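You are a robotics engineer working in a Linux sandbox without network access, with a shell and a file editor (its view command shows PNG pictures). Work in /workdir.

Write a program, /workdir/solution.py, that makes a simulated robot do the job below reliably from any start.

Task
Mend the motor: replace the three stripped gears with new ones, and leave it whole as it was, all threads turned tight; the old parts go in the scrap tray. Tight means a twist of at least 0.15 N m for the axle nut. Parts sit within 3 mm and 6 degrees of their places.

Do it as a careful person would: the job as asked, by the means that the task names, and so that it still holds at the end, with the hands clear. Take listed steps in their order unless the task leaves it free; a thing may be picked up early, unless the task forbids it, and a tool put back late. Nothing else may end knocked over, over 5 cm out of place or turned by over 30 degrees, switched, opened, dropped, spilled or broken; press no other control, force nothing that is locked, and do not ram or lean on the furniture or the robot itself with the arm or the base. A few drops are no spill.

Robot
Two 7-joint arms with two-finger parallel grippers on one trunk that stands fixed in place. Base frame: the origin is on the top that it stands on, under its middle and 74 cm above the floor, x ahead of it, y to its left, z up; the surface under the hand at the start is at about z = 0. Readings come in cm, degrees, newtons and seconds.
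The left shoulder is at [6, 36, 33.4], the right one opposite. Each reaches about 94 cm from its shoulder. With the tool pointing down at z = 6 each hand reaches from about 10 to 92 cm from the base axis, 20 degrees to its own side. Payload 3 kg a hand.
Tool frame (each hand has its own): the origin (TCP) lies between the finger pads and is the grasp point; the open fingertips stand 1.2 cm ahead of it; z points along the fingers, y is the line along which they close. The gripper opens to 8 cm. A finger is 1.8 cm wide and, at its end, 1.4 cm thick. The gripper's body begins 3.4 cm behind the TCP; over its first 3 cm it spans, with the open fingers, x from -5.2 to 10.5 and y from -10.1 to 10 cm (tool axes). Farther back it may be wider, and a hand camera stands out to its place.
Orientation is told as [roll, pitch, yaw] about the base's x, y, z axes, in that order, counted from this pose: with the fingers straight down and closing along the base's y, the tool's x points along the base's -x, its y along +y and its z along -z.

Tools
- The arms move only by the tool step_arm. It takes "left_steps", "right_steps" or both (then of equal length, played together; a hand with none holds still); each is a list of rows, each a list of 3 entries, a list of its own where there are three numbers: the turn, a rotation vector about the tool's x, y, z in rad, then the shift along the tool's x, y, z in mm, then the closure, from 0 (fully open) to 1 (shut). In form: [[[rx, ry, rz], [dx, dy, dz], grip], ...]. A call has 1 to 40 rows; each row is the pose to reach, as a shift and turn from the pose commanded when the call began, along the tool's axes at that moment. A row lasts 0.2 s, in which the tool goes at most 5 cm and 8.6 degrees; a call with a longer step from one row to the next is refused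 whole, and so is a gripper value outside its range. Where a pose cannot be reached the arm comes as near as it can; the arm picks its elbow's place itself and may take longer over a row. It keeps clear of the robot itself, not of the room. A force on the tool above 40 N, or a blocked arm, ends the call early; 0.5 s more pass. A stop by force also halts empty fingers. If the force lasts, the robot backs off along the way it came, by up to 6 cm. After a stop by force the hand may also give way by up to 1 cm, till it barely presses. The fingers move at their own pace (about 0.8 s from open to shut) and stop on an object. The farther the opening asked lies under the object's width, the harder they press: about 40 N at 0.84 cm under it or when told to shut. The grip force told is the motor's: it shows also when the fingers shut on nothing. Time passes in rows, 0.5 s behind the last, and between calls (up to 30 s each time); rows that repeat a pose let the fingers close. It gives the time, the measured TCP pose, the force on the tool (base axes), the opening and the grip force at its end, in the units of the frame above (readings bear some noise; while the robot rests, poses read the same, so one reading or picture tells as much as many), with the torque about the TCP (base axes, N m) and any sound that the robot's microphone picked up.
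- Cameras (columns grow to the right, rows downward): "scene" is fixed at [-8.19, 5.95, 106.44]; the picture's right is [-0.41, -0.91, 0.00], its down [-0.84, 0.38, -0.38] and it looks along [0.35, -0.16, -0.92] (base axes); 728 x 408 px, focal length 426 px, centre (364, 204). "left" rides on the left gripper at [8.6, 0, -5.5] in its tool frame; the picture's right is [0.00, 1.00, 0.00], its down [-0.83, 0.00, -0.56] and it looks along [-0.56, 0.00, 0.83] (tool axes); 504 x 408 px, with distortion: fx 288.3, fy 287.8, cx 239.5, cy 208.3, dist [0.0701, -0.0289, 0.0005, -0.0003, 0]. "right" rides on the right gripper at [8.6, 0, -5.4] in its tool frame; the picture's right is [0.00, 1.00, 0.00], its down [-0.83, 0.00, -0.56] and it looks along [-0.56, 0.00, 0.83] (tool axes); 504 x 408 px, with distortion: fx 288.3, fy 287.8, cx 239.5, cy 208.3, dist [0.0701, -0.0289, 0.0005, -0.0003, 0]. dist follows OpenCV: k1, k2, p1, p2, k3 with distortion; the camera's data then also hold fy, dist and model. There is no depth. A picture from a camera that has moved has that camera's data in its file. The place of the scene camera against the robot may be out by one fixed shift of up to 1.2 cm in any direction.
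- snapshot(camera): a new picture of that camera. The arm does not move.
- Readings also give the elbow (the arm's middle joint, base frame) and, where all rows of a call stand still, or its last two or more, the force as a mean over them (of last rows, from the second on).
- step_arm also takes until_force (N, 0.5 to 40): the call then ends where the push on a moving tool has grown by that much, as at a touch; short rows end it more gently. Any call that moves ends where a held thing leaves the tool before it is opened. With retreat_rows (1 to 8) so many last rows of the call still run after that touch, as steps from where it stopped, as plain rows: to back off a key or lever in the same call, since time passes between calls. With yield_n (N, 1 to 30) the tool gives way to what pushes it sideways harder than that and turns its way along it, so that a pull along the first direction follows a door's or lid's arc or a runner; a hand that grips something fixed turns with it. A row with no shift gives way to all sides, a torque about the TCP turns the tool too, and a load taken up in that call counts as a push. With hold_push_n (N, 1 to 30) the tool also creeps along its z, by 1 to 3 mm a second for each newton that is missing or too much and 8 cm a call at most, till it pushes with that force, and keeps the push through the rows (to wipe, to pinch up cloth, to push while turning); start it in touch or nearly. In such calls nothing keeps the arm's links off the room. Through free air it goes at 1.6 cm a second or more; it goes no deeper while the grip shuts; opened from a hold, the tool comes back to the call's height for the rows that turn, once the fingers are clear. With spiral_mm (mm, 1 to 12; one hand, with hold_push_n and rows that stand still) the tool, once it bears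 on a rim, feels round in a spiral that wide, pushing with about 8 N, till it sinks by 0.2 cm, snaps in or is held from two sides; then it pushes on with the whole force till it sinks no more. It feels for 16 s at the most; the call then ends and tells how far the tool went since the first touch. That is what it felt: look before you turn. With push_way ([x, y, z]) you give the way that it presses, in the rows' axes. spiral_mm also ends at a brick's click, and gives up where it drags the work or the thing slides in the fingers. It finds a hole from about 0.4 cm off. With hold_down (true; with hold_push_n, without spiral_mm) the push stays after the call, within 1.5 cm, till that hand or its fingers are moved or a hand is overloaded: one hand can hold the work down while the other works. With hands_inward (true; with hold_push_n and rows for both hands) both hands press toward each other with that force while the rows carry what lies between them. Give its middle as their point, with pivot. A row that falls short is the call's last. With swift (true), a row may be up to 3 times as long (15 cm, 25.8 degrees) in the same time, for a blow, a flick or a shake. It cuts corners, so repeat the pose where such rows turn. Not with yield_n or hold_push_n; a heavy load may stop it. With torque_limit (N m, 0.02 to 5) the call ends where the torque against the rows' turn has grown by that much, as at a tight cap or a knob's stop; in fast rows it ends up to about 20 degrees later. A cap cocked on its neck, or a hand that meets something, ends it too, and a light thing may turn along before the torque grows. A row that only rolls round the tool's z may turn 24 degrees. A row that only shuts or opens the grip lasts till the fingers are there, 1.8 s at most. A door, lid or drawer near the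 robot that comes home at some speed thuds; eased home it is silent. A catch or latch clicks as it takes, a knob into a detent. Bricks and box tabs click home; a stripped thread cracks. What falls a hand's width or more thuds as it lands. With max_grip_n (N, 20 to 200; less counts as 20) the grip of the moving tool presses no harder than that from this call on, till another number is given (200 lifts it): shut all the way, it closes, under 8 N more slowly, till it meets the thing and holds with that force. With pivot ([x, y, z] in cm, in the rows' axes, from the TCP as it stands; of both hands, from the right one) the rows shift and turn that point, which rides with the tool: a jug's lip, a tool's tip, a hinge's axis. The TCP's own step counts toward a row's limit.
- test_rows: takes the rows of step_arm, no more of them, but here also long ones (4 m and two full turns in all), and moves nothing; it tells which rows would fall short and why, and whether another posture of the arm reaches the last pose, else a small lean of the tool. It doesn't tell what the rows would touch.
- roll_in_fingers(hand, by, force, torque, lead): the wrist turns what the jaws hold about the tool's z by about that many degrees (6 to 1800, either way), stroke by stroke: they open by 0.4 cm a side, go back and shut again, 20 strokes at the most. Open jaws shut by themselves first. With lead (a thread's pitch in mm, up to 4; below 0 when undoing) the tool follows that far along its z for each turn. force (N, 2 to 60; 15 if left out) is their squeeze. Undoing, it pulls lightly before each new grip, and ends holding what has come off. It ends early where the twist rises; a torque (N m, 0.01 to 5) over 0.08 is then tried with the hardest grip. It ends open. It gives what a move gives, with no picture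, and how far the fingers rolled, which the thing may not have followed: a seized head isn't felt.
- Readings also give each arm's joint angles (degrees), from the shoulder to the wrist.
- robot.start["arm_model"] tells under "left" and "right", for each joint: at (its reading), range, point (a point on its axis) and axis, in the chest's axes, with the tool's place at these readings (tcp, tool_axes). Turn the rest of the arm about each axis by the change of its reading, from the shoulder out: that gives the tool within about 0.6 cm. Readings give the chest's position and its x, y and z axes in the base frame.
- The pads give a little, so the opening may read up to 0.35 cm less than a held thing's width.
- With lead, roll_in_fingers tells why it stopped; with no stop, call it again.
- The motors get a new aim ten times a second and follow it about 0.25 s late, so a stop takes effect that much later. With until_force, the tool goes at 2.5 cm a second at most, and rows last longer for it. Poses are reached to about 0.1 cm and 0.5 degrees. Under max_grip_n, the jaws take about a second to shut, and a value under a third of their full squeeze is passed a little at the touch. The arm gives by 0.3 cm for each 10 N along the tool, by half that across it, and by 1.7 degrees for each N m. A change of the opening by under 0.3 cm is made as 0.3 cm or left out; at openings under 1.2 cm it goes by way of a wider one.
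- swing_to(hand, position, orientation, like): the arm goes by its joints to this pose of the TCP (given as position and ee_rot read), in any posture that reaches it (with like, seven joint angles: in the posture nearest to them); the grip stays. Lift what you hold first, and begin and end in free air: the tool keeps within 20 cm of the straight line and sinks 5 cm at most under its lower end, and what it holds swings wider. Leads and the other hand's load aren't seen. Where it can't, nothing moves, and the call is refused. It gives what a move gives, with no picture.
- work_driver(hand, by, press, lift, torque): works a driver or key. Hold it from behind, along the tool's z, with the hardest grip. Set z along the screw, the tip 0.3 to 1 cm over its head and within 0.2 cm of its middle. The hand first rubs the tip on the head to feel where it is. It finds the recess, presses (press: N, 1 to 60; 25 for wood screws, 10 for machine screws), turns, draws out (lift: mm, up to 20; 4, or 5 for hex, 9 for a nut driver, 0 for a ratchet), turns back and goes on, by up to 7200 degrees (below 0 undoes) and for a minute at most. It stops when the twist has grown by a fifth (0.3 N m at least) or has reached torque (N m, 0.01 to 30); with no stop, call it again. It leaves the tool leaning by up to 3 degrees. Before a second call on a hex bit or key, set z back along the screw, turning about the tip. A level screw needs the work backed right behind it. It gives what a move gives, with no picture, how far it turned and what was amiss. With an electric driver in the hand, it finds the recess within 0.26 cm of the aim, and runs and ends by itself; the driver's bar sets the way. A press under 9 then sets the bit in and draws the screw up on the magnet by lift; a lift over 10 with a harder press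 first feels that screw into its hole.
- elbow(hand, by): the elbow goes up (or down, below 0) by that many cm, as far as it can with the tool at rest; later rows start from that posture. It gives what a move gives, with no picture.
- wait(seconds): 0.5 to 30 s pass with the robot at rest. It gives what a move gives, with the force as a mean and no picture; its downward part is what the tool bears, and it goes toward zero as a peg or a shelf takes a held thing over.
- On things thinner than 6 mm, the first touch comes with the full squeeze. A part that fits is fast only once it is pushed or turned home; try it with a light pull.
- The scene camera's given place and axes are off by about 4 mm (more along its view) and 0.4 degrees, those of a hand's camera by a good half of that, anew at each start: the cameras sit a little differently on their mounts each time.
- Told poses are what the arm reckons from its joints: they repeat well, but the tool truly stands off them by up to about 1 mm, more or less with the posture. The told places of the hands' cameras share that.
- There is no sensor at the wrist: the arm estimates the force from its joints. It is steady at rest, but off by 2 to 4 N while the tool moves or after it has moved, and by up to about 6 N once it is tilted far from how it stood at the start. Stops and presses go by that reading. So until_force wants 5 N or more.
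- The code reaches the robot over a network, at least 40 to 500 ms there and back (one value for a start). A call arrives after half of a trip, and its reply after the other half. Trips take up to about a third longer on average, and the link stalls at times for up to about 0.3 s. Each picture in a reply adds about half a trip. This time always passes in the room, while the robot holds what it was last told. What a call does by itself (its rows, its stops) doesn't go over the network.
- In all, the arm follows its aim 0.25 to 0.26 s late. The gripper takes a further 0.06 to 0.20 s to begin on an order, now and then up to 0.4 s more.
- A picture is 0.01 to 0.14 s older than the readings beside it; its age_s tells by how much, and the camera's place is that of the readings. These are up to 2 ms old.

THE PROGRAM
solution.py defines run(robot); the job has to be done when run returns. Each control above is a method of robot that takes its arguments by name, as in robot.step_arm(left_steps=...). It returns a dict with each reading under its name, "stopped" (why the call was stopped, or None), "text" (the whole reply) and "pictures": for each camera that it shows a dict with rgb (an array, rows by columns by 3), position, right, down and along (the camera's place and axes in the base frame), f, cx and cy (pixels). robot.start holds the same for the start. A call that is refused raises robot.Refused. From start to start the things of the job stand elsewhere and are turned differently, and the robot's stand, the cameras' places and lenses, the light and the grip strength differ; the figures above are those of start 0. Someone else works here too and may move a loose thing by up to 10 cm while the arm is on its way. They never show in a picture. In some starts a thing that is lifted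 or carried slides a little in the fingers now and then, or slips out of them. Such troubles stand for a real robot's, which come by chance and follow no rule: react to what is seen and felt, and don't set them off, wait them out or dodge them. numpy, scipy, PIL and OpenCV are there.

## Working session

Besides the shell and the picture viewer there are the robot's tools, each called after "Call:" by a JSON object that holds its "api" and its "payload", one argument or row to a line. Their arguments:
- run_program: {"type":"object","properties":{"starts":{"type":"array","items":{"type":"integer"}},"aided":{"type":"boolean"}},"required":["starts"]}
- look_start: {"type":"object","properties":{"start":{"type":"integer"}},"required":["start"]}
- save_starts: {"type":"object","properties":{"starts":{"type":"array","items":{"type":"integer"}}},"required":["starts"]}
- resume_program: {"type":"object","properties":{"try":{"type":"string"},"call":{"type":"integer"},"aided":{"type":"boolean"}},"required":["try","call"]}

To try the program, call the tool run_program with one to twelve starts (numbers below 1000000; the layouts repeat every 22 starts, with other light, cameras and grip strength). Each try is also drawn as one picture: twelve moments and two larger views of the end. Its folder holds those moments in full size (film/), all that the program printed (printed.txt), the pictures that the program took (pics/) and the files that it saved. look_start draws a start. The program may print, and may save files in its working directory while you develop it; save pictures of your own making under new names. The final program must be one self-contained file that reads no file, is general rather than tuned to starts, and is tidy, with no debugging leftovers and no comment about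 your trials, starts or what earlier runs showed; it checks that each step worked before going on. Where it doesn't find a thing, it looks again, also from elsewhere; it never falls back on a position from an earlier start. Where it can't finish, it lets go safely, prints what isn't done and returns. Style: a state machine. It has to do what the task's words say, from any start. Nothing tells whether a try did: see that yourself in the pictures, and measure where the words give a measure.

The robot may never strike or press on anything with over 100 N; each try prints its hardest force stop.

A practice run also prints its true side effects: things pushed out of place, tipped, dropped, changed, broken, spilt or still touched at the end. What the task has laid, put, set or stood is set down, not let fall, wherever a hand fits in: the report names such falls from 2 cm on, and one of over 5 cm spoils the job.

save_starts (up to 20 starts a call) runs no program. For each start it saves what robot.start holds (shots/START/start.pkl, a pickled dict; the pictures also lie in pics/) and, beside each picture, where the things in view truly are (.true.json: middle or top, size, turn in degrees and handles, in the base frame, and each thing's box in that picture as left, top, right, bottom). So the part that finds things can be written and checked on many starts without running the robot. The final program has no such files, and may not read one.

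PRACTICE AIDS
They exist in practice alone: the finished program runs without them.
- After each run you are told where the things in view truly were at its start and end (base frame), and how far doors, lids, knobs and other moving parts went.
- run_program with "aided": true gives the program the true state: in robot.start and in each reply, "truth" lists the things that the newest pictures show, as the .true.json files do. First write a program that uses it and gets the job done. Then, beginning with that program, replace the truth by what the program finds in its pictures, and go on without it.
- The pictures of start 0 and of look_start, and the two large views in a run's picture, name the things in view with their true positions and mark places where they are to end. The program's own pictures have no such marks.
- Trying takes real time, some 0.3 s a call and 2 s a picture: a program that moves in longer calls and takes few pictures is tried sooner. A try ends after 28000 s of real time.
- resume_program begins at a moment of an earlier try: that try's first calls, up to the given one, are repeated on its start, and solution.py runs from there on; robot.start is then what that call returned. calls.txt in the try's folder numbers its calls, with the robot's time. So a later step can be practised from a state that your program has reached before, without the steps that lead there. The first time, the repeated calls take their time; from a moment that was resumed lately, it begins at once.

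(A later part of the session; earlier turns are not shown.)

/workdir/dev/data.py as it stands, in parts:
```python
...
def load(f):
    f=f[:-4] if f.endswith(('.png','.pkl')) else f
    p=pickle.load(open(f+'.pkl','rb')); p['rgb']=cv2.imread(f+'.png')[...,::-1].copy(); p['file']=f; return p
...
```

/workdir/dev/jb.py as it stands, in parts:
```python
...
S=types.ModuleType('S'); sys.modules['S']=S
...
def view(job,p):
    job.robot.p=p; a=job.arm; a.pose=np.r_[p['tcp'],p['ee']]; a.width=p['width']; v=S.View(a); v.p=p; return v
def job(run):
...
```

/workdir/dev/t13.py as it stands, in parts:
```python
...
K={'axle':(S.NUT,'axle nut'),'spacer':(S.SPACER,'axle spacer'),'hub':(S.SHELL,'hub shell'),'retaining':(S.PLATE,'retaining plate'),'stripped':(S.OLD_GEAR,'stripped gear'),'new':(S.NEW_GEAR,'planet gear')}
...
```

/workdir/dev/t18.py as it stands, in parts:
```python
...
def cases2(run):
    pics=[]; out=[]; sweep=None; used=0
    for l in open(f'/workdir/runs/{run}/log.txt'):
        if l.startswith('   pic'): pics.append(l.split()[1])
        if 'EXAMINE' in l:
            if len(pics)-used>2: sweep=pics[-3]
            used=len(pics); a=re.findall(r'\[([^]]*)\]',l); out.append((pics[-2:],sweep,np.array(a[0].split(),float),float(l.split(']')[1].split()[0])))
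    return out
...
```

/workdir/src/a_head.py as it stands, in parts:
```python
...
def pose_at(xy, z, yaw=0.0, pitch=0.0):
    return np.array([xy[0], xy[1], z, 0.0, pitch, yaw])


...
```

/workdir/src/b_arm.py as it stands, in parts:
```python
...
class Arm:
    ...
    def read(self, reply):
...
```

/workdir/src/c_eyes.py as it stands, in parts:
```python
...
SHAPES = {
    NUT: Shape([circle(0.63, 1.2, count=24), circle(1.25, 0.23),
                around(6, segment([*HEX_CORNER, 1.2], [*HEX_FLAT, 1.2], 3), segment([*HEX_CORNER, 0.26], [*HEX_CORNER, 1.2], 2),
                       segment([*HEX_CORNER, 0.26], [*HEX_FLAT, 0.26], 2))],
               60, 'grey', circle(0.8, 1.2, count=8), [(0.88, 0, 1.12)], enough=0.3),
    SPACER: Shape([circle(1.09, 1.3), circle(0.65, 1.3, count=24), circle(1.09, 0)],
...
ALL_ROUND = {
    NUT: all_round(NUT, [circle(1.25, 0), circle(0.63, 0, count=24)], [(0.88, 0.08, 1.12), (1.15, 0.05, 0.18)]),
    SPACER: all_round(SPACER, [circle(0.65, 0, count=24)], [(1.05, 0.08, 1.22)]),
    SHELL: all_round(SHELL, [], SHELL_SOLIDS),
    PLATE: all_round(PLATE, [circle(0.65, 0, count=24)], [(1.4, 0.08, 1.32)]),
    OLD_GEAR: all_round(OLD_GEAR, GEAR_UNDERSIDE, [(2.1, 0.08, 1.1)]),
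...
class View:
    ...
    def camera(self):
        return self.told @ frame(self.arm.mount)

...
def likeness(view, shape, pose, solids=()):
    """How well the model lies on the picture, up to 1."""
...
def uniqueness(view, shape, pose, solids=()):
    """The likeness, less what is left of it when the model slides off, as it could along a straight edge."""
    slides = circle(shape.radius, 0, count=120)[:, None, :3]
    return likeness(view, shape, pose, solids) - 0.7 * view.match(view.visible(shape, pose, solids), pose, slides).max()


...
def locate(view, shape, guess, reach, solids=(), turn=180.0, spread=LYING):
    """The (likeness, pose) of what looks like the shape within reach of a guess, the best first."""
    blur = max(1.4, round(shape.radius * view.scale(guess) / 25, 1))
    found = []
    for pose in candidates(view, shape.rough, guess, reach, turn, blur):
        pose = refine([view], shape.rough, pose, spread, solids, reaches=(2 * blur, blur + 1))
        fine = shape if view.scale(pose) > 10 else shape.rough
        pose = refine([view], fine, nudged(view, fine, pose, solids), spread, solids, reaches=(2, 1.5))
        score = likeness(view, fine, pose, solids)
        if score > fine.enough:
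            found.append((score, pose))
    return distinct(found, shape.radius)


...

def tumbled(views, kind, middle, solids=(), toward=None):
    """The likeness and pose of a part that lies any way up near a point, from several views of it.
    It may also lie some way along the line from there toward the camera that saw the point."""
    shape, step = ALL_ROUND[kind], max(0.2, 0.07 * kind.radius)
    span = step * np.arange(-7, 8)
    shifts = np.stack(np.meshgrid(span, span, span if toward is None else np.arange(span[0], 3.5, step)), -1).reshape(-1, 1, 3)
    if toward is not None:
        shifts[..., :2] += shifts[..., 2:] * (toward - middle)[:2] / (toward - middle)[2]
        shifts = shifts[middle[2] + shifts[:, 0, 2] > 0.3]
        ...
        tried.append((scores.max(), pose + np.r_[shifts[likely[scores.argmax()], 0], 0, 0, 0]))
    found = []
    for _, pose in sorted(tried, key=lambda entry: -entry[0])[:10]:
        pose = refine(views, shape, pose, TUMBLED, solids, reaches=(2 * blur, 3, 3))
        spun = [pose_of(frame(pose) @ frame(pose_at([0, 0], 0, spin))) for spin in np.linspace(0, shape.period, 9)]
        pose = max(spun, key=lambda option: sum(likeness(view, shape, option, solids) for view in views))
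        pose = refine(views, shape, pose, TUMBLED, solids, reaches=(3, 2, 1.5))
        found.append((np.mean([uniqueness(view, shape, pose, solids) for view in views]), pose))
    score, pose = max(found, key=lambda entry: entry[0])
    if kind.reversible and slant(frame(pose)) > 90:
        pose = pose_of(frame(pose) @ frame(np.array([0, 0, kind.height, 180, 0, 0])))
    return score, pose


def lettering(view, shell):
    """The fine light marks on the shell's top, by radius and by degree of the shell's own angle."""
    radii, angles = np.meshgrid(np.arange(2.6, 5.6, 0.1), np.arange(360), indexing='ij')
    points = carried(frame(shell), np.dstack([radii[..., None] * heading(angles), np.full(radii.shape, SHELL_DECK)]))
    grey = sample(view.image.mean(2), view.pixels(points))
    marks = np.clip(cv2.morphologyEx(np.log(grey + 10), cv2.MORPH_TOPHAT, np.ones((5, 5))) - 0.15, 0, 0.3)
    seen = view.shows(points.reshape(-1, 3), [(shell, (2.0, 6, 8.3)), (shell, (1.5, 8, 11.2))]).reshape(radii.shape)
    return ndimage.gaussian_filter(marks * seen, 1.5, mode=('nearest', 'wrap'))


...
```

```bash
cd /workdir && sed -n 401,771p src/d_job.py
```

```text
        for old, new in zip(self.old, self.new):
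            outward = 180 + wrap(seen[5] - 180, 120) + 120 * old.pin
            old.home = old.pose = new.home = pose_at(self.axle + PIN_CIRCLE * heading(outward), OLD_GEAR.seat, outward)
        print('  . GEARING', seen)  # dev
        return self.next_move

    # ------------------------------------------------ states: taking a part

    def next_move(self):
        if self.shell_spot is None:
            return self.find_motor if self.axle is None else self.survey
        if not self.moves:
            return self.finish
        if self.part.home is None:
            return self.inspect_gearing
        return self.reach_into_motor if self.part.in_motor else self.reach_for_loose_part

    def reach_into_motor(self):
        part = self.part
        self.arm.opening = part.kind.opening
        grips = [raised(grip, part.pose[2] - part.kind.seat) for grip in self.motor_grips(part)]
        self.grip = self.travel(grips, lambda grip: max(CRUISE - grip[2], 2.5))
        return self.grasp

    def reach_for_loose_part(self):
        part, kind = self.part, self.part.kind
        self.arm.opening = kind.width + (1.4 if part.upright else 1.8)
        self.grip = self.travel(self.bench_grips(part), HOVER)
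        if not part.upright:
            return self.grasp
        seen = self.sightings(View(self.arm), part, part.pose, 12)
        if not seen:
            return self.search
        before, part.pose = part.pose, min(seen, key=lambda pose: distance(pose, part.pose))
        turn = {NUT: wrap(part.pose[5] - before[5], 60), PLATE: wrap(part.pose[5] - before[5], 120),
                SHELL: wrap(part.pose[5] - before[5])}.get(kind, 0)
        if distance(part.pose, before) > 1.5 or abs(turn) > 8:
            print('MOVED', kind.name, before, part.pose)  # dev
            self.setbacks += 1
            return self.reach_for_loose_part
        self.grip = grip_pose(kind, part.pose, self.grip[5] + turn, self.grip[4])
        return self.grasp

    def sweep(self, near):
        """Views that between them show the table within reach from two sides, beginning near a place."""
        spots = [np.array([x, self.axle[1] + aside, 0]) for x in (10, 30, 56) for aside in range(-54, 55, 18)]
        spots = [(distance(spot, near), spot) for spot in spots if distance(spot, self.arm.shoulder) < 80]
        spots = [(spot, []) for spot in [np.r_[near[:2], 0], *cheapest_first(spots)]]
        for spot, yaws in spots[:1] + spots + spots[1:]:
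            try:
                view = self.look_at(spot, (22, 30, 38), yaws)
            except Setback:
                continue
            yaws.append(view.yaw)
            yield view

    def search(self):
        part = self.part
        self.arm.opening = FULL_OPENING
        self.setbacks += 1
        if distance(part.pose, self.axle) < 9:
            for yaw in -self.arm.side * np.array([120, 210, 30]):
                seen = self.seen_in_motor(part, self.look_from(self.axle, yaw, CRUISE + 2))
                if seen is not None:
                    print('FOUND in motor', seen)  # dev
                    part.pose, part.in_motor = seen, True
                    return self.move_done if self.destination == self.fit and self.sits(part, seen) else self.next_move
        examined = []
        for view in self.sweep(part.pose):
            for point in self.clues(view, part)[:3]:
                if all(np.linalg.norm(point - other) > 1 for other in examined):
                    examined.append(point)
                    seen = self.examine(part, point, view)
                    if seen is not None:
                        print('FOUND', seen)  # dev
                        part.pose = seen
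                        scrapped = self.destination == self.scrap and self.in_tray(part.kind.middle(seen))
                        return self.move_done if scrapped else self.reach_for_loose_part
        self.setbacks += PATIENCE // 2
        raise Setback(f'{part.kind.name} not found')

    def grasp(self):
        arm, part = self.arm, self.part
        arm.move(raised(self.grip, 2.2), step=1.5)
        arm.feel_to(self.grip, step=0.3)
        if arm.pose[2] > self.grip[2] + 0.25:
            raise Setback('the fingers do not get down to the part')
        if not arm.can_follow([raised(arm.pose, HOVER)]):
            raise Setback('the arm could not lift the part from there')
        if part.kind is NUT and part.in_motor:
            return self.unscrew
        arm.set_opening(0)
        if abs(arm.width - part.kind.width) > (0.3 if part.upright else 1.15):
            raise Setback('the fingers did not close on the part')
        return self.lift

    def unscrew(self):
        for _ in range(6):
            stop = self.arm.roll(-1080)
            self.part.pose = pose_at(self.axle, self.arm.pose[2] - NUT.grip_height, self.arm.pose[5])
            if 'come off' in stop:
                return self.lift
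        raise Setback('the nut does not come off')

    def lift(self):
        arm, part, kind = self.arm, self.part, self.part.kind
        self.held = np.linalg.inv(frame(arm.pose)) @ frame(part.pose)
        unscrewed = kind is NUT and part.in_motor
        rise = AXLE_TOP + 1.5 - part.pose[2] if part.in_motor else 5
        part.in_motor = False
        arm.move(raised(arm.pose, 2.5), step=0.5)
        arm.move(raised(arm.pose, max(rise - 2.5, 0.5)), step=1.5)
        if unscrewed:
            arm.unwind()
        return self.carry

    def carry(self):
        self.measure_held()
        roll, pitch = self.hand_with_yaw(self.axle, 0, 0)[3:5] - [0, self.part.kind.lean]
        least, most = self.part.kind.leeway
        if self.destination == self.fit and not (least < pitch < most and abs(roll) < min(most, 8)):
            self.setbacks += 1
            return self.set_aside
        return self.destination

    # ------------------------------------------------ states: placing a part

    def hand_for(self, pose, yaw_near):
        """The hand's pose that puts the held part at a pose."""
        return pose_of(frame(pose) @ np.linalg.inv(self.held), yaw_near)

    def hand_with_yaw(self, xy, z, yaw):
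        """The hand's pose, near a yaw, that holds the part level at a place."""
        up = self.held[:3, 2]
        hand = np.r_[0, 0, 0, np.degrees(np.arctan2([up[1], -up[0]], [max(up[2], 0.5), up[2]])), yaw]
        hand[:3] = np.r_[xy[:2], z] - (frame(hand) @ self.held)[:3, 3]
        return hand

    def setting_down(self, xy, z, yaw, tip=0.0):
        """The hand's pose with the part on a surface, as near to level, or to the given tip, as the hand can lean."""
        hand = self.hand_with_yaw(xy, z, yaw)
        hand[3:5] = np.clip(hand[3:5] + [0, tip], [-8, LEANS[0] - 1], [8, LEANS[1] + 1])
        low = self.outline()
        return raised(hand, z - carried(frame(hand), low[low[:, 2] < 3])[:, 2].min())

    def put_down(self, pose):
        self.arm.move(raised(pose, 3.4), step=1.5)
        self.arm.feel_to(raised(pose, 1.0), step=0.3)
        for _ in range(2):
            self.arm.feel_to(raised(pose, -0.5), step=0.12, force=6)
            if self.arm.pose[2] < pose[2] + 0.3:
                return self.let_go(HOVER)
        raise Setback('something lies in the way')

    def let_go(self, rise):
        arm, part = self.arm, self.part
        part.pose, self.held = pose_of(frame(arm.pose) @ self.held), None
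        arm.set_opening(part.kind.opening)
        arm.move(raised(arm.pose, rise), step=1.5)

    def set_aside(self):
        part, spots = self.part, self.parking(self.part)
        poses = [self.setting_down(spot, 0, yaw) for spot, yaw in spots[:30:3]]
        if poses and abs(poses[0][4] - part.kind.lean) > 5:
            poses = [self.setting_down(spot, 0, yaw) for spot, _ in spots[:90:5] for yaw in self.arm.yaws(spot, 0, 30)]
            poses = self.ranked(poses, self.outline())[:20]
        yaw = self.travel(poses, HOVER)[5]
        spot = pose_of(frame(self.arm.pose) @ self.held)
        self.measure_held()
        self.put_down(self.setting_down(spot, 0, yaw))
        seen = self.sightings(View(self.arm), part, at_height(part.pose, 0), 3) if slant(frame(part.pose)) < 12 else None
        if not seen:
            return self.search
        part.pose = seen[0]
        return self.move_done if self.destination == self.set_aside else self.next_move

    @property
    def scrapped(self):
        return [gear for gear in self.old if not gear.in_motor and gear is not self.part]

    def follow_tray(self, view):
        """Looks at the tray again. True if it has been moved, and with it what it holds."""
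        found = locate(view, TRAY, self.tray, 12, turn=45)
        if not found or (distance(found[0][1], self.tray) < 1.8 and abs(found[0][1][5] - self.tray[5]) < 6):
            return False
        shift, self.tray = frame(found[0][1]) @ np.linalg.inv(frame(self.tray)), found[0][1]
        print('TRAY MOVED', self.tray)  # dev
        for gear in self.scrapped:
            gear.pose = pose_of(shift @ frame(gear.pose))
        return True

    def scrap_poses(self):
        """The hand's poses that lay the held gear on the tray's floor, then those that lay it on another gear."""
        arm, points = self.arm, hand_points(OLD_GEAR.opening)
        spots = [carried(frame(self.tray), np.array([along, across, TRAY_FLOOR]))
                 for along in np.linspace(-6.9, 6.9, 7) for across in np.linspace(-3.4, 3.4, 5)]
        spots = [spot for spot in spots if all(distance(spot, gear.pose) > 4.7 for gear in self.scrapped)]
        stacks = [gear.pose[:3] + [0, 0, OLD_GEAR.height] for gear in self.scrapped
                  if gear.upright and sum(distance(gear.pose, other.pose) < 2 for other in self.scrapped) == 1]
        poses = []
        for places in (sorted(spots, key=lambda spot: -distance(spot, arm.shoulder))[:12], stacks):
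            options = [self.setting_down(place, place[2], yaw, tip)
                       for place in places for yaw in arm.yaws(place, 0, 15) for tip in (0, 12, 24, 36)]
            options = [pose for pose in options if cramp(arm, [pose, raised(pose, TRAY_HOVER)]) < 2.5]
            poses += self.ranked(options, points)[:12]
        return poses

    def scrap(self):
        arm, part = self.arm, self.part
        pose = self.travel(self.scrap_poses(), TRAY_HOVER)
        if self.follow_tray(View(arm)):
            self.setbacks += 1
            return self.scrap
        self.put_down(pose)
        stacked = any(distance(part.pose, gear.pose) < 2 for gear in self.scrapped)
        view = View(arm)
        seen = locate(view, SHAPES[OLD_GEAR], pose_at(part.pose, TRAY_FLOOR + stacked * OLD_GEAR.height), 2.5)
        if not seen:
            return self.search
        part.pose = seen[0][1]
        around = np.r_[part.pose[:2], TRAY_FLOOR] + circle(2.8, 0)[:, :3]
        if view.coloured('red', around[view.shows(around)]).mean() < 0.3:
            raise Setback('the gear does not lie in the tray')
        return self.move_done

    def seat_pose(self, yaw):
        """The hand's pose, near a yaw, that holds the part in its place in the motor."""
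        kind, home = self.part.kind, self.part.home
        hand = self.hand_with_yaw(home, kind.seat, yaw)
        if kind in (NUT, SPACER):
            return hand
        natural = pose_of(frame(hand) @ self.held)[5]
        turn = wrap(home[5] - natural, 360 if kind is SHELL else SHAPES[kind].period)
        return self.hand_for(pose_at(home, kind.seat, natural + turn), yaw + turn)

    def fit(self):
        arm, part, kind = self.arm, self.part, self.part.kind
        goal = self.travel([self.seat_pose(grip[5]) for grip in self.motor_grips(part)], AXLE_TOP + 1.8 - kind.seat)
        self.measure_held()
        goal = self.seat_pose(goal[5])
        entry = raised(goal, kind.entry - kind.seat)
        arm.move(raised(entry, 1.2), step=1.5)
        arm.move(raised(entry, 0.4), step=0.4)
        arm.feel_to(raised(entry, -0.6), step=0.1)
        if arm.pose[2] > entry[2] - (0.15 if kind is NUT else 0.35):
            print('SPIRAL', kind.name, arm.pose - entry)  # dev
            arm.feel_round(3)
            if arm.pose[2] > entry[2] - 0.15:
                raise Setback('the bore does not find its post')
        if kind is NUT:
            return self.screw_on
        self.push_home(goal)
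        print('  . FIT', kind.name, arm.pose - goal)  # dev
        part.in_motor = True
        self.let_go(CRUISE - arm.pose[2])
        return self.check_seat

    def push_home(self, goal):
        """Slides the part down its post. Where it catches, the hand feels round; where it is keyed, the hand twists."""
        arm, kind = self.arm, self.part.kind
        twists = [sign * by * (1.7 if kind is NEW_GEAR else 1) for by in (1, 2, 3, 4) for sign in (1, -1)]
        twist = 0
        for _ in range(10):
            arm.feel_to(raised(turned(goal, twist), -0.1), step=0.2, force=10)
            short = arm.pose[2] - goal[2]
            if short < 0.35:
                return
            if abs(short - kind.keyed) > 0.25:
                print('CAUGHT', kind.name, arm.pose - goal)  # dev
                arm.feel_round(2)
                if arm.pose[2] - goal[2] < 0.35 or arm.pose[2] - goal[2] > short - 0.1:
                    break
            elif twists:
                twist = twists.pop(0)
                print('TWIST', kind.name, twist, arm.pose - goal)  # dev
                arm.move(raised(arm.pose, 0.3), at_height(turned(goal, twist), arm.pose[2] + 0.4), step=0.2)
        if arm.pose[2] > goal[2] + 0.55:
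            raise Setback('it does not go home')

    def screw_on(self):
        arm, nut = self.arm, self.nut
        self.held, nut.in_motor = None, True
        for _ in range(6):
            stop = arm.roll(1080, torque=NUT_TORQUE)
            print('  . ROLL', stop, arm.pose[2])  # dev
            if 'twist' in stop:
                break
        nut.pose = pose_at(self.axle, arm.pose[2] - NUT.grip_height)
        arm.opening = NUT.opening
        arm.move(at_height(arm.pose, CRUISE + 1), step=1.5)
        arm.unwind()
        if 'twist' not in stop:
            raise Setback('the nut does not come tight')
        return self.check_seat

    def check_seat(self):
        part = self.part
        for turn in (0, 40, -40, 80):
            yaw = self.arm.pose[5] if not turn else -120 * self.arm.side + turn
            upright = not turn and abs(self.arm.pose[4]) < 20
            seen = self.seen_in_motor(part, None if upright else self.look_from(self.axle, yaw, CRUISE + 1))
            if seen is not None:
                print('  . SEAT', part.kind.name, seen - part.home)  # dev
                part.pose = seen
                if self.sits(part, seen):
                    return self.move_done
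        if seen is None:
            part.in_motor = False
            return self.search
        raise Setback('it does not sit in its place')

    # ------------------------------------------------ states: setbacks and the end

    def rise_clear(self):
        """Goes straight up, leaning away from the robot's nearer base where that is in the way."""
        arm = self.arm
        below = arm.pose[2] - pose_of(frame(arm.pose) @ self.held)[2] if self.held is not None else 1.5
        height = AXLE_TOP + 1.8 + below if self.axle is None or distance(arm.pose, self.axle) < 12 else HOVER + 2 + below
        if arm.pose[2] > height:
            return
        base = min(SHOULDERS.values(), key=lambda xy: distance(xy, arm.pose))
        starts = [leaned(arm.pose, bearing(arm.pose[:2] - base), by) for by in (0, 6, 12)]
        paths = [[start, arm.drawn_in(at_height(start, height))] for start in starts]
        arm.move(*next(filter(arm.can_follow, paths), paths[0]), step=1.0)

    def recover(self):
        arm = self.arm
        View(arm)  # dev
        if self.held is None and arm.opening == 0:
            arm.set_opening(self.part.kind.opening)
        self.rise_clear()
        if self.setbacks > 2:
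            arm.read(self.robot.elbow(hand=arm.name, by=15))
        if self.held is not None:
            return self.carry
        return self.search if self.shell_spot is not None and self.moves and not self.part.in_motor else self.next_move

    def give_up(self):
        """Puts down what the hand holds and withdraws."""
        self.attempt(self.rise_clear)
        if self.held is not None:
            self.attempt(self.set_aside)
        self.attempt(self.withdraw)
        print('Not done:', ', '.join(f'{move.__name__} {part.kind.name}' for part, move in self.moves) or 'the last check')
        return None

    def withdraw(self):
        if self.held is not None:
            self.arm.feel_to(raised(self.arm.pose, -carried(frame(self.arm.pose), self.outline())[:, 2].min()))
            self.let_go(HOVER)
        self.arm.move(self.arm.drawn_in(at_height(self.arm.pose, max(self.arm.pose[2], CRUISE + 5))))

    def finish(self):
        """Looks once more whether the old gears still lie in the tray, and leaves the hand clear of everything."""
        if self.unchecked:
            view = self.look_at(self.tray[:3], (22, 30, 38))
            self.follow_tray(view)
        while self.unchecked:
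            gear = self.unchecked.pop()
            top = carried(frame(gear.pose), SHAPES[OLD_GEAR].face)
            if (view.coloured('orange', top) - view.coloured('red', top)).mean() < 0.3:
                print('RECHECK', gear.pose)  # dev
                self.moves = [(gear, self.scrap)]
                return self.search
        self.withdraw()
        print('The motor is mended.')
        return None


def run(robot):
    Job(robot).run()
```

```bash
cd /workdir && cat dev/t18.py dev/jb.py dev/ed.py dev/sum.sh dev/lg.sh; ls runs | tail -30
```

```text
from t13 import *
from multiprocessing import Pool
def cases2(run):
    pics=[]; out=[]; sweep=None; used=0
    for l in open(f'/workdir/runs/{run}/log.txt'):
        if l.startswith('   pic'): pics.append(l.split()[1])
        if 'EXAMINE' in l:
            if len(pics)-used>2: sweep=pics[-3]
            used=len(pics); a=re.findall(r'\[([^]]*)\]',l); out.append((pics[-2:],sweep,np.array(a[0].split(),float),float(l.split(']')[1].split()[0])))
    return out
def work(run):
    d='/workdir/runs/'+run; cs=cases2(run); res=[]
    if not cs: return res
    j=job(run); nf=0
    for pics,sw,pt,score in cs:
        kind,name=K[pics[0].split('_')[-1]]; ps=[load(f'{d}/{p}') for p in pics]
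        ts=[t for p in ps for t in (p['truth'] or []) if t['name']==name and np.linalg.norm(np.array(t['centre'])-pt)<3.5]
        if not ts:
            if score<0.33 or nf>5: continue
            nf+=1
        vs=[view(j,p) for p in ps]; eye=view(j,load(f'{d}/{sw}')).camera[:3,3]
        t=time.time(); sc,pose=S.tumbled(vs,kind,pt,[j.axle_solid],toward=eye); mid=kind.middle(pose)
        err=min([np.linalg.norm(np.array(t['centre'])-mid) for t in ts]+[99]); sl=S.slant(S.frame(pose))
        low=S.carried(S.frame(pose),kind.rims())[:,2].min()
        res.append((run,pics[0][:4],kind.name[:7],bool(ts),round(float(err),1),round(score,2),round(float(sc),2),round(sl),ts[0]['tilt'] if ts else -1,round(float(low),1),round(float(j.bench.room(mid)),1),round(time.time()-t)))
    return res
if __name__=='__main__':
    runs=[os.path.basename(d) for d in sorted(glob.glob('/workdir/runs/02[5-8]*')+glob.glob('/workdir/runs/03[12]*'))]
    with Pool(2) as P: R_=[r for rs in P.map(work,runs,1) for r in rs]
    pickle.dump(R_,open('/tmp/t18.pkl','wb'))
    for k in sorted({r[2] for r in R_}):
        good=[r for r in R_ if r[2]==k and r[3] and r[4]<0.45 and (abs(r[7]-r[8])<10 or abs(180-r[7]-r[8])<10 and k in('spacer','strippe','new gea'))]
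        print(k,'GOOD',sorted(r[6] for r in good),'low',min([r[9] for r in good]+[9]),max([r[9] for r in good]+[-9]))
        for r in R_:
            if r[2]==k and r[3] and r not in good: print('   OFF',r)
        print('   FALSE',sorted([(r[6],r[9],r[10]) for r in R_ if r[2]==k and not r[3]],reverse=True)[:14])
    print('time',np.mean([r[-1] for r in R_]),len(R_))
"""offline Job with the scene of a run"""
import sys, types, pickle, glob, re, time, numpy as np, cv2
sys.path.insert(0,'/workdir/dev')
from data import *; from mont import mont
S=types.ModuleType('S'); sys.modules['S']=S
exec(compile('\n\n'.join(open('/workdir/src/'+f).read() for f in ('a_head.py','b_arm.py','c_eyes.py','d_job.py')),'S','exec'),S.__dict__)
np.set_printoptions(precision=2,suppress=True,linewidth=200)
class R:
    start=pickle.load(open('/workdir/shots/0/start.pkl','rb')); Refused=KeyError
    def snapshot(s,camera): return {'pictures':{camera:s.p}}
def view(job,p):
    job.robot.p=p; a=job.arm; a.pose=np.r_[p['tcp'],p['ee']]; a.width=p['width']; v=S.View(a); v.p=p; return v
def job(run):
    j=S.Job(R()); line=[l for l in open(f'/workdir/runs/{run}/log.txt') if 'SURVEY' in l][-1]
    home,mount,tray,leaf,spot=[np.array(x.split(),float) for x in re.findall(r'\[([^]]*)\]',line)]
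    fs=sorted(glob.glob(f'/workdir/runs/{run}/s*_survey_*.pkl'))[-6:]; ps=[load(f) for f in fs]
    j.arm=j.arms[ps[0]['cam']]; j.arm.mount=mount; j.arm.camera_place=np.mean([S.carried(np.linalg.inv(S.frame(np.r_[p['tcp'],p['ee']])),np.array(p['position'])) for p in ps],0); j.axle=home[:2]; j.tray=tray; j.leaflet=leaf; j.shell_spot=spot
    vs=[view(j,p) for p in ps]; j.bench=S.Bench(vs[:3]); j.lettering=sum(S.lettering(v,home) for v in vs[3:])
    for part in (j.nut,j.spacer,j.shell): part.home=part.pose=S.at_height(home,part.kind.seat)
    g=[pose for _,pose in S.locate(vs[0],S.SHAPES[S.NEW_GEAR],S.pose_at(j.axle+[8,0],S.PEG_SEAT),40)][:3]
    j.pegs=[x[:2] for x in g]
    return j
def opened(j):
    for part in (j.nut,j.spacer,j.shell,j.plate): part.in_motor=False; part.pose=None
    j.shell.pose=S.pose_at(j.shell_spot,0)
    for k in range(3):
        out=180+120*k; j.old[k].home=j.new[k].home=S.pose_at(j.axle+S.PIN_CIRCLE*S.heading(out),8.3,out)
class Ed:
    def __init__(s,f): s.f='/workdir/src/'+f; s.d=open(s.f).read()
    def rep(s,old,new):
        assert s.d.count(old)==1,(s.d.count(old),old); s.d=s.d.replace(old,new)
    def between(s,a,b,new):
        assert s.d.count(a)==1,(s.d.count(a),a); i=s.d.index(a); j=s.d.index(b,i); s.d=s.d[:i]+new+s.d[j:]
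    def save(s): open(s.f,'w').write(s.d)
#!/bin/bash
# sum.sh runprefix : the notable lines of each log
for d in runs/$1*; do echo "== $d $(grep -c '^STATE' $d/log.txt) states, t=$(grep '^  # ' $d/log.txt | tail -1 | awk '{print $3}')"; awk '/^STATE/{s=$2" "$3} /^  # /{n=$2} !/^(  #|   pic|   test|STATE|  \.|SPIRAL)/{print "  ["n" "s"] "$0}' $d/log.txt | sed 's/np.float64//g' | cut -c1-${2:-170}; done
#!/bin/bash
# lg.sh run from to
awk -v a=$2 -v b=$3 '/^  # /{n=$2} n>=a && n<=b' runs/$1/log.txt | grep -v '^   test' | sed "s/{'until_force': \([0-9]*\)}/uf\1/; s/stopped in row//; s/ (left hand)//; s/ (right hand)//; s/np.float64//g; s/\\['stops so far.*//" | cut -c1-${4:-170}
028_start166
028_start169
028_start170
028_start171
028_start172
028_start174
028_start178
028_start179
028_start180
028_start184
029_start170
030_start170
031_start190
031_start191
031_start192
031_start193
031_start194
031_start195
031_start196
031_start208
032_start190
032_start191
032_start192
032_start193
032_start194
032_start195
032_start196
032_start197
032_start198
032_start208
```

```bash
cd /workdir && dev/sum.sh 032 150 | head -120
```

```text
== runs/032_start190 62 states, t=539.0
  [45 set_aside axle] TIP drop [52.92 26.04 10.13  0.   84.48 63.57]
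  [47 set_aside axle] set_aside: tipped on purpose
  [56 search axle] FOUND [ 56.85  35.22   1.59  99.06 -55.28 116.86]
  [81 search axle] FOUND [  53.96   49.83    1.26 -180.48   -0.81  -80.89]
  [107 search axle] FOUND [ 53.79  49.81   1.3  123.74 -53.64 179.34]
  [112 grasp axle] grasp: the fingers do not get down to the part
  [124 search axle] FOUND [  53.75   49.87    1.35  119.78  -56.05 -178.27]
  [148 search axle] FOUND [ 54.85  48.53   0.     0.     0.   -31.71]
  [180 set_aside spacer] set_aside: the part has left the fingers
  [190 search spacer] FOUND [ 37.83  23.45   0.     0.     0.   -80.12]
  [205 set_aside spacer] set_aside: the part has left the fingers
  [218 search spacer] FOUND [ 55.86  39.93   0.1    0.     0.   160.16]
  [239 finish ] The motor is mended.
  [239 finish ] real seconds 863
== runs/032_start191 57 states, t=545.0
  [46 set_aside axle] TIP drop [45.39 34.86  9.44  0.   93.91 43.25]
  [47 set_aside axle] set_aside: row 1 steps farther than a row can; nothing moved
  [84 search axle] FOUND [  50.37   40.6     1.1  -179.77   -1.02  -30.73]
  [108 search axle] FOUND [ 53.99  47.9    1.25 106.78  -0.27 -28.94]
  [113 grasp axle] grasp: the fingers do not get down to the part
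  [125 search axle] FOUND [ 53.95  47.92   1.32 107.97   1.04 -28.87]
  [132 grasp axle] grasp: the fingers did not close on the part
  [145 search axle] FOUND [ 54.01  47.94   1.3  108.46  -1.53 -29.8 ]
  [151 grasp axle] grasp: the fingers do not get down to the part
  [163 search axle] FOUND [ 53.95  47.92   1.3  123.21 -55.85 -56.32]
  [188 search axle] FOUND [54.62 48.6   0.    0.    0.   46.29]
  [224 set_aside spacer] TIP drop [46.33 38.72 11.9   0.   73.88 49.68]
  [226 set_aside spacer] set_aside: tipped on purpose
  [235 search spacer] FOUND [ 51.11  45.16   0.     0.     0.   120.03]
  [256 finish ] The motor is mended.
  [256 finish ] real seconds 837
== runs/032_start192 53 states, t=1073.9
  [35 lift axle] lift: the part has left the fingers
  [41 search axle] FOUND in motor [14.96 -8.04 15.34  0.   -0.01 16.16]
  [58 set_aside axle] TIP drop [41.37 25.56  9.89  0.   71.82 73.94]
  [60 set_aside axle] set_aside: tipped on purpose
  [239 search axle] FOUND [ 13.97  -1.37   3.16 110.89  -1.08 179.53]
  [239 reach_for_loose_part axle] reach_for_loose_part: no way leads there
  [338 search axle] FOUND [ 42.83  33.21   1.27 107.79  -1.01  21.14]
  [344 grasp axle] grasp: the fingers do not get down to the part
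  [356 search axle] FOUND [ 42.75  33.2    1.35 125.74 -51.71  -6.16]
  [380 search axle] FOUND [47.52 32.47  0.    0.    0.   94.4 ]
  [412 set_aside spacer] set_aside: the part has left the fingers
  [422 search spacer] FOUND [  36.25   20.61    0.      0.      0.   -159.93]
  [443 finish ] The motor is mended.
  [443 finish ] real seconds 1562
== runs/032_start193 15 states, t=1415.8
  [45 set_aside axle] TIP drop [ 45.19  25.35  12.48   0.   103.9   32.66]
  [46 set_aside axle] set_aside: row 1 steps farther than a row can; nothing moved
  [338 search axle] search: axle nut not found
  [662 search axle] search: axle nut not found
  [664 withdraw axle] Not done: set_aside axle nut, set_aside spacer
  [664 withdraw axle] real seconds 2249
== runs/032_start194 50 states, t=577.6
  [45 set_aside axle] TIP drop [48.08 26.66  9.3   0.   82.86 88.6 ]
  [47 set_aside axle] set_aside: tipped on purpose
  [56 search axle] FOUND [ 48.74  33.51   0.     0.     0.   138.76]
  [92 set_aside spacer] TIP drop [46.36 23.03 12.75  0.   99.02 47.41]
  [93 set_aside spacer] set_aside: row 1 steps farther than a row can; nothing moved
  [161 search spacer] FOUND [29.55 12.5   2.84 45.89  5.12 94.38]
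  [168 grasp spacer] grasp: the part has left the fingers
  [181 search spacer] FOUND [ 23.99   1.98   2.57  62.33   0.2  -51.01]
  [186 grasp spacer] grasp: the fingers do not get down to the part
  [198 search spacer] FOUND [ 24.07   2.22   2.98  57.61  -3.7  -32.55]
  [204 grasp spacer] grasp: the fingers do not get down to the part
  [222 search spacer] FOUND [  20.5    21.32    0.72  -79.66   -0.2  -141.41]
  [222 reach_for_loose_part spacer] reach_for_loose_part: no way leads there
  [235 search spacer] FOUND [20.23 21.11  1.63 85.82 -0.3  41.95]
  [235 reach_for_loose_part spacer] reach_for_loose_part: no way leads there
  [281 search spacer] FOUND [  20.42   21.28    1.41  -87.31   -0.14 -141.42]
  [281 reach_for_loose_part spacer] reach_for_loose_part: no way leads there
  [298 search spacer] FOUND [ 23.91   2.07   2.76  51.46   4.01 -55.76]
  [303 grasp spacer] grasp: the fingers do not get down to the part
  [306 withdraw spacer] Not done: set_aside spacer
  [306 withdraw spacer] real seconds 894
== runs/032_start195 34 states, t=1538.9
  [41 set_aside axle] set_aside: the part has left the fingers
  [57 search axle] FOUND [ 22.31   2.64   1.21 122.53 -54.83 -74.04]
  [62 grasp axle] grasp: the fingers do not get down to the part
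  [75 search axle] FOUND [ 22.28   2.63   1.33 104.46   4.89 -45.34]
  [100 search axle] FOUND [ 38.98  23.52   1.3  125.99 -55.88 -36.87]
  [106 grasp axle] grasp: the fingers do not get down to the part
  [202 search axle] FOUND [ 19.56  -4.31   3.36 117.83 -36.85 110.15]
  [202 reach_for_loose_part axle] reach_for_loose_part: no way leads there
  [317 search axle] FOUND [ 38.93  23.55   1.35 124.94 -54.83 -35.78]
  [325 grasp axle] grasp: the fingers did not close on the part
  [797 search axle] search: axle nut not found
  [799 withdraw axle] Not done: set_aside axle nut, set_aside spacer
  [799 withdraw axle] real seconds 2277
== runs/032_start196 58 states, t=531.3
  [46 set_aside axle] TIP drop [54.71 39.35 10.37  0.   91.51 70.68]
  [47 set_aside axle] set_aside: row 1 steps farther than a row can; nothing moved
  [148 search axle] FOUND [  54.84   41.19    1.18 -179.13   -0.26  -65.5 ]
  [159 set_aside axle] set_aside: stopped in row 12 (left hand): the arm was blocked; the commanded pose is now the measured one
  [178 search axle] FOUND [  56.02   60.1     1.22  122.89  -55.35 -178.73]
  [183 grasp axle] grasp: the fingers do not get down to the part
  [195 search axle] FOUND [  56.01   60.13    1.3   107.75    0.98 -150.1 ]
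  [219 search axle] FOUND [ 55.91  59.25   0.     0.     0.   131.01]
  [256 set_aside spacer] TIP drop [53.08 43.47 12.42  0.   72.73 77.47]
  [258 set_aside spacer] set_aside: tipped on purpose
  [267 search spacer] FOUND [ 54.74  51.38   1.03 -89.41   0.01 167.53]
  [292 search spacer] FOUND [ 60.05  57.06   0.02   0.     0.   -40.41]
  [313 finish ] The motor is mended.
  [313 finish ] real seconds 900
== runs/032_start197 55 states, t=658.7
  [45 set_aside axle] TIP drop [53.94 32.93 12.62  0.   94.48 78.4 ]
  [49 set_aside axle] set_aside: tipped on purpose
  [58 search axle] FOUND [ 50.48  30.73   1.39 129.22 -53.74   5.81]
  [83 search axle] FOUND [ 52.75  48.04   0.     0.     0.   146.25]
  [119 set_aside spacer] TIP drop [53.4  30.39 12.49  0.   94.24 86.66]
  [123 set_aside spacer] set_aside: tipped on purpose
  [153 search spacer] FOUND [ 29.18  17.81   0.75  68.11  -0.9  101.17]
  [158 grasp spacer] grasp: the fingers do not get down to the part
  [192 search spacer] FOUND [29.64  5.83  2.59 64.6   3.82  8.02]
  [199 grasp spacer] grasp: the part has left the fingers
  [245 search spacer] FOUND [ 28.92   7.63   2.5   43.66  -9.7  141.4 ]
  [245 reach_for_loose_part spacer] reach_for_loose_part: no way leads there
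  [258 search spacer] FOUND [ 29.01   7.68   2.29  61.85  -0.41 127.78]
  [258 reach_for_loose_part spacer] reach_for_loose_part: no way leads there
```

```bash
cd /workdir/dev && cat t13.py | head -30; cat > t19.py <<'E'
from t18 import *
for run,tag in (('027_start157','s089'),('026_start147','s022')):
    d='/workdir/runs/'+run; j=job(run)
    for pics,sw,pt,score in cases2(run):
        if not pics[0].startswith(tag): continue
        kind,name=K[pics[0].split('_')[-1]]; ps=[load(f'{d}/{p}') for p in pics]
        ts=[t for p in ps for t in (p['truth'] or []) if t['name']==name]
        vs=[view(j,p) for p in ps]; eye=view(j,load(f'{d}/{sw}')).camera[:3,3]
        sc,pose=S.tumbled(vs,kind,pt,[j.axle_solid],toward=eye)
        print(run,pt,score,sc,pose,ts[0]['centre'],ts[0].get('tilt'))
        c=np.array(ts[0]['centre']); 
        for s,p in S.locate(vs[0],S.SHAPES[kind],S.pose_at(c,0),3):
            print(s,p,[ (S.likeness(v,S.ALL_ROUND[kind],p),S.uniqueness(v,S.ALL_ROUND[kind],p)) for v in vs])
E
python t19.py
```

```text
from jb import *
import os
def cases(run):
    L=open(f'/workdir/runs/{run}/log.txt').read().split('\n'); pics=[]
    for l in L:
        if l.startswith('   pic'): pics.append(l.split()[1])
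        if 'EXAMINE' in l:
            a=re.findall(r'\[([^]]*)\]',l); yield pics[-2:],np.array(a[0].split(),float),float(l.split(']')[1].split()[0]),np.array(a[1].split(),float)
K={'axle':(S.NUT,'axle nut'),'spacer':(S.SPACER,'axle spacer'),'hub':(S.SHELL,'hub shell'),'retaining':(S.PLATE,'retaining plate'),'stripped':(S.OLD_GEAR,'stripped gear'),'new':(S.NEW_GEAR,'planet gear')}
def bins(v,shape,pose,solids=()):
    e=v.visible(shape,pose,solids)
    if not len(e): return np.zeros(3)
    _,n=v.trace(e,pose); b=(S.bearing(n)%180//60).astype(int)%3
    return np.array([v.match(e[b==k],pose) if (b==k).any() else 0 for k in range(3)])
if __name__=='__main__':
  for d in sorted(glob.glob('/workdir/runs/02[4-8]*')):
    run=os.path.basename(d); cs=list(cases(run))
    if not cs: continue
    j=job(run)
    for pics,pt,score,pose in cs:
        kind,name=K[pics[0].split('_')[-1]]; ps=[load(f'{d}/{p}') for p in pics]; vs=[view(j,p) for p in ps]
        mid=kind.middle(pose); ts=[t for p in ps for t in (p['truth'] or []) if t['name']==name]
        err=min([np.linalg.norm(np.array(t['centre'])-mid) for t in ts]+[99])
        sh=S.ALL_ROUND[kind]; B=np.array([bins(v,sh,pose) for v in vs]); col=[v.coloured(sh.colour,S.carried(S.frame(pose),sh.face)).mean() for v in vs]
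        low=S.carried(S.frame(pose),kind.rims())[:,2].min()
        if err<1 or score>0.25: print(run[-3:],kind.name[:8],f'err {err:4.1f} sc {score:.2f} slant {S.slant(S.frame(pose)):3.0f} low {low:4.1f}',B.ravel(),np.array(col),f'min {B.min(1).mean():.2f}')
027_start157 [37.2  34.62  4.  ] 0.5981189741838125 0.012249804839681765 [ 35.51  36.78   8.74 156.19   5.43  51.22] [37.3, 34.6, 4.0] 0
0.6051061786179389 [37.25 34.55 -0.    0.02  0.03  1.28] [(np.float64(0.6051061786179389), np.float64(0.5400826898711112)), (np.float64(0.5148725991780636), np.float64(0.46062112500776103))]
026_start147 [38.13 32.85  4.  ] 0.10700473212138997 -0.005213692094312057 [ 36.17  32.49   8.25 160.44  -4.25  96.23] [38.1, 32.8, 4.0] 0
0.7345502871516297 [38.19 32.63 -0.01  0.01  0.06 -2.87] [(np.float64(0.642731501257676), np.float64(0.6226327330800067)), (np.float64(0.30064520439266285), np.float64(0.22248505950341507))]
```

```bash
cd /workdir/dev && cat > t19.py <<'E'
from t18 import *
src=open('/workdir/src/c_eyes.py').read()
f=src[src.index('def tumbled'):src.index('def lettering')]
f=f.replace("    found = []\n","    found = []\n    for s_,p_ in sorted(tried,key=lambda e:-e[0])[:12]: print('   c',round(s_,2),p_)\n    print('upright',tried[0],blur)\n")
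f=f.replace("    score, pose = max(found","    for e in found: print('   f',e)\n    score, pose = max(found")
exec(f,S.__dict__)
for run,tag in (('027_start157','s089'),):
    d='/workdir/runs/'+run; j=job(run)
    for pics,sw,pt,score in cases2(run):
        if not pics[0].startswith(tag): continue
        kind,name=K[pics[0].split('_')[-1]]; ps=[load(f'{d}/{p}') for p in pics]
        vs=[view(j,p) for p in ps]; eye=view(j,load(f'{d}/{sw}')).camera[:3,3]
        sc,pose=S.tumbled(vs,kind,pt,[j.axle_solid],toward=eye)
E
python t19.py
```

```text
   c 1.8 [ 37.31  37.22  10.21 160.     0.     0.  ]
   c 1.78 [ 37.12  34.77   8.49 180.     0.     0.  ]
   c 1.75 [ 38.84  35.34   8.74 160.     0.   -72.  ]
   c 1.72 [ 37.2   33.25   7.76 160.     0.   180.  ]
   c 1.71 [ 36.55  33.71   6.78 160.     0.   144.  ]
   c 1.67 [ 35.33  35.68   8.25 160.     0.    72.  ]
   c 1.56 [  38.16   33.71    6.78  160.      0.   -144.  ]
   c 1.54 [  38.91   34.35    8.25  160.      0.   -108.  ]
   c 1.53 [ 35.82  34.35   8.25 160.     0.   108.  ]
   c 0.95 [ 38.26  36.66   9.23 160.     0.   -36.  ]
   c 0.93 [37.2  34.62  0.    0.    0.    0.  ]
   c 0.82 [ 35.83  36.37   8.25 160.     0.    36.  ]
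upright (np.float64(0.933078677924881), array([37.2 , 34.62,  0.  ,  0.  ,  0.  ,  0.  ])) 4.6
   f (np.float64(-0.05456664353545705), array([ 39.25,  37.25,  11.18, 158.53,  15.12,  -7.7 ]))
   f (np.float64(-0.05510187947517245), array([ 37.94,  36.43,   8.16, 162.89,   5.52,  -4.99]))
   f (np.float64(-0.021000213117890063), array([ 38.63,  35.4 ,   9.14, 162.78,  -6.02, -85.79]))
   f (np.float64(-0.011397555510036562), array([ 37.44,  33.76,   8.87, 169.03,  -4.49, 165.68]))
   f (np.float64(0.005347073187611896), array([ 36.76,  34.18,   8.03, 169.57,  -1.49, 134.14]))
   f (np.float64(0.012249804839681765), array([ 35.51,  36.78,   8.74, 156.19,   5.43,  51.22]))
   f (np.float64(-0.028549975511673285), array([  37.85,   33.76,    7.45,  165.26,   -0.02, -146.66]))
   f (np.float64(-0.011343936823574922), array([  38.19,   33.82,    9.07,  165.1 ,   -0.63, -129.17]))
   f (np.float64(-0.010856638030666919), array([ 35.94,  34.95,   9.13, 165.37,   5.95, 103.36]))
   f (np.float64(-0.05133334661224065), array([ 38.26,  36.66,   9.23, 160.63,  -5.08, -50.13]))
```

```bash
cd /workdir && dev/lg.sh 032_start190 107 135 190; dev/lg.sh 032_start191 108 135 190 | grep -v pic
```

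```text
  # 107 362.7 r631   [53.92,50.56,7.24] [-0.1,0.2,-120.0] [-1.2,-0.8,-0.1] 7.98 [18.3,24.7,-31.5,135.4,29.2,26.1,-157.5]  
   pic s017_search_axle (call 108)
  . EXAMINE [53.67 50.1   0.6 ] 0.45907457059427736 [ 53.79  49.81   1.3  123.74 -53.64 179.34]
FOUND [ 53.79  49.81   1.3  123.74 -53.64 179.34]
STATE reach_for_loose_part axle nut
  # 110 369.4 r646   [53.53,50.24,7.16] [0.1,-19.1,-62.1] [0.2,-0.3,-0.3] 3.74 [11.1,23.8,-28.7,134.1,59.1,35.3,-129.6]  
STATE grasp axle nut
  # 111 370.6 r647   [53.56,50.36,3.42] [0.1,-19.0,-62.6] [0.2,-0.9,-0.8] 3.74 [8.0,29.7,-25.0,131.5,64.9,34.1,-135.2]  
  # 112 373.1 r648  uf7 [53.51,50.33,1.48] [0.0,-19.0,-62.6] [0.1,-0.2,0.0] 3.74 [6.5,32.7,-23.1,130.1,67.8,33.3,-137.7] STOP  8: touch 
grasp: the fingers do not get down to the part
STATE recover axle nut
   pic s018_recover_axle (call 113)
  # 115 375.9 r651   [53.44,50.33,9.51] [0.1,-19.0,-62.6] [-1.0,-1.6,-0.6] 3.74 [10.9,19.7,-29.3,135.4,53.6,35.9,-125.9]  
  # 116 377.2 r652 elbow {'by': 15} [53.44,50.35,9.52] [0.1,-19.0,-62.6] [-1.5,-0.7,-0.5] 3.74 [-11.2,17.1,-7.4,136.6,44.2,30.8,-120.0]  ['left hand out of reach, approached as far as the ar
STATE search axle nut
  # 118 379.9 r654   [53.63,50.22,22.01] [-0.1,-0.1,-59.9] [-1.1,1.1,-0.4] 7.98 [-7.4,0.5,-9.3,136.0,0.3,43.5,-76.7]  
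   pic s019_search_axle (call 119)
  # 121 384.4 r660   [53.37,50.73,7.19] [0.0,0.3,-59.9] [-0.4,-1.5,0.0] 7.98 [-9.4,20.2,-7.0,137.5,5.5,22.6,-80.9]  
   pic s020_search_axle (call 122)
  # 124 387.7 r665   [53.16,50.17,7.19] [-0.2,-0.1,0.0] [-0.3,-0.2,0.3] 7.98 [2.2,20.7,-16.8,138.0,15.7,22.9,-28.1]  
   pic s021_search_axle (call 125)
  . EXAMINE [53.63 50.22  0.6 ] 0.43126591823736193 [  53.75   49.87    1.35  119.78  -56.05 -178.27]
FOUND [  53.75   49.87    1.35  119.78  -56.05 -178.27]
STATE reach_for_loose_part axle nut
  # 127 394.4 r676   [53.44,50.43,7.19] [-0.1,0.1,-63.2] [-0.3,-1.0,0.4] 3.74 [-11.6,20.1,-4.7,137.5,4.1,22.6,-83.0]  
STATE grasp axle nut
  # 128 395.6 r677   [53.49,50.39,3.39] [-0.2,0.1,-62.6] [-0.2,-1.0,0.0] 3.74 [-12.4,26.2,-3.7,136.0,5.1,18.1,-83.1]  
  # 129 397.8 r679  uf7 [53.48,50.31,1.25] [0.1,0.0,-63.0] [-0.3,-0.3,1.4] 3.74 [-11.6,29.6,-4.0,135.2,7.3,15.3,-85.0]  
  # 131 399.0 r680   [53.45,50.4,1.26] [0.1,0.0,-63.0] [-0.5,0.1,-0.2] 2.38 [-11.7,29.6,-3.9,135.2,7.3,15.3,-85.2]  
STATE lift axle nut
  # 132 400.6 r683   [53.43,50.36,3.72] [0.1,0.0,-62.9] [-0.5,-1.2,-1.3] 2.38 [-11.1,25.6,-4.7,136.5,6.5,18.0,-84.5]  
  # 133 401.6 r684   [53.48,50.32,6.21] [0.1,0.0,-63.0] [-1.0,-0.4,-2.2] 2.38 [-10.5,21.6,-5.4,137.4,5.5,21.1,-83.7]  
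STATE carry axle nut
STATE set_aside axle nut
  # 135 404.9 r689   [54.0,49.94,7.5] [-0.1,46.1,-59.8] [-1.5,-0.4,0.0] 2.38 [22.3,33.1,-27.0,121.7,-31.8,55.7,-38.9]  
  # 108 320.5 r570   [53.14,47.57,7.19] [-0.1,0.2,0.1] [0.5,-0.9,1.5] 7.97 [-50.1,23.1,32.3,138.2,-29.4,25.2,7.3]  
  . EXAMINE [53.66 47.51  0.6 ] 0.36529626124130077 [ 53.99  47.9    1.25 106.78  -0.27 -28.94]
FOUND [ 53.99  47.9    1.25 106.78  -0.27 -28.94]
STATE reach_for_loose_part axle nut
  # 111 327.1 r577   [53.67,47.37,7.19] [-0.3,-19.3,61.0] [0.6,-0.4,0.8] 3.72 [-5.6,19.6,-11.0,140.6,-57.9,11.5,101.7]  
STATE grasp axle nut
  # 112 328.4 r578   [53.73,47.34,3.37] [0.1,-19.0,61.3] [-1.0,-1.3,1.1] 3.72 [-2.3,26.7,-14.7,137.2,-63.2,8.1,108.8]  
  # 113 330.9 r580  uf7 [53.7,47.39,1.46] [0.1,-19.0,60.9] [-1.7,-1.2,1.6] 3.72 [0.0,30.5,-17.3,135.3,-66.6,5.6,112.7] STOP  8: touch 
grasp: the fingers do not get down to the part
STATE recover axle nut
  # 116 333.9 r583   [53.63,47.46,9.49] [0.1,-19.0,60.9] [0.2,-1.4,1.0] 3.72 [-6.9,15.5,-8.9,142.3,-51.7,14.3,95.1]  
  # 117 334.8 r584 elbow {'by': 15} [53.63,47.47,9.46] [0.1,-19.0,60.9] [0.2,-1.3,1.1] 3.72 [-6.9,15.5,-8.9,142.3,-51.7,14.3,95.2]  ['left hand out of reach, approached as far as the arm can
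STATE search axle nut
  # 119 337.5 r587   [53.84,47.44,22.01] [0.2,0.1,60.0] [-0.2,-0.3,1.2] 7.97 [-7.4,-0.2,-6.0,137.0,-0.1,43.5,46.7]  
  # 122 342.5 r594   [53.64,47.09,7.26] [-0.2,-0.1,60.0] [1.3,-1.1,1.1] 7.97 [-8.0,19.3,-4.5,139.1,4.1,21.6,43.9]  
  # 125 345.9 r598   [53.25,47.37,7.15] [0.1,-0.1,0.0] [0.9,0.1,3.2] 7.97 [-20.2,19.2,5.9,139.6,-5.6,21.3,-9.5]  
  . EXAMINE [53.84 47.44  0.6 ] 0.37636582942697605 [ 53.95  47.92   1.32 107.97   1.04 -28.87]
FOUND [ 53.95  47.92   1.32 107.97   1.04 -28.87]
STATE reach_for_loose_part axle nut
  # 128 352.9 r613   [53.68,47.41,7.16] [0.0,0.3,60.8] [0.4,-1.3,0.6] 3.7 [-7.5,19.6,-5.3,138.6,5.4,22.2,43.4]  
STATE grasp axle nut
  # 129 354.2 r614   [53.7,47.45,3.35] [0.3,-0.1,60.8] [0.6,0.7,1.8] 3.7 [-9.4,25.7,-3.3,137.2,4.0,17.4,44.6]  
  # 130 356.4 r615  uf7 [53.66,47.41,1.24] [0.0,0.1,60.9] [1.6,-0.3,4.1] 3.7 [-10.3,29.1,-2.4,136.3,4.9,14.7,43.8]  
  # 132 357.5 r616   [53.62,47.4,1.25] [0.1,0.1,61.0] [1.1,0.3,1.4] 3.31 [-10.1,29.0,-2.6,136.4,4.8,14.8,44.0] STOP  1: the force on the tool passed its limit at 40 N (the readings are from 
grasp: the fingers did not close on the part
STATE recover axle nut
  # 134 358.5 r618   [53.68,47.41,1.24] [0.1,0.1,61.0] [0.5,0.3,2.0] 3.31 [-10.1,29.1,-2.5,136.3,4.9,14.8,44.0]  
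```

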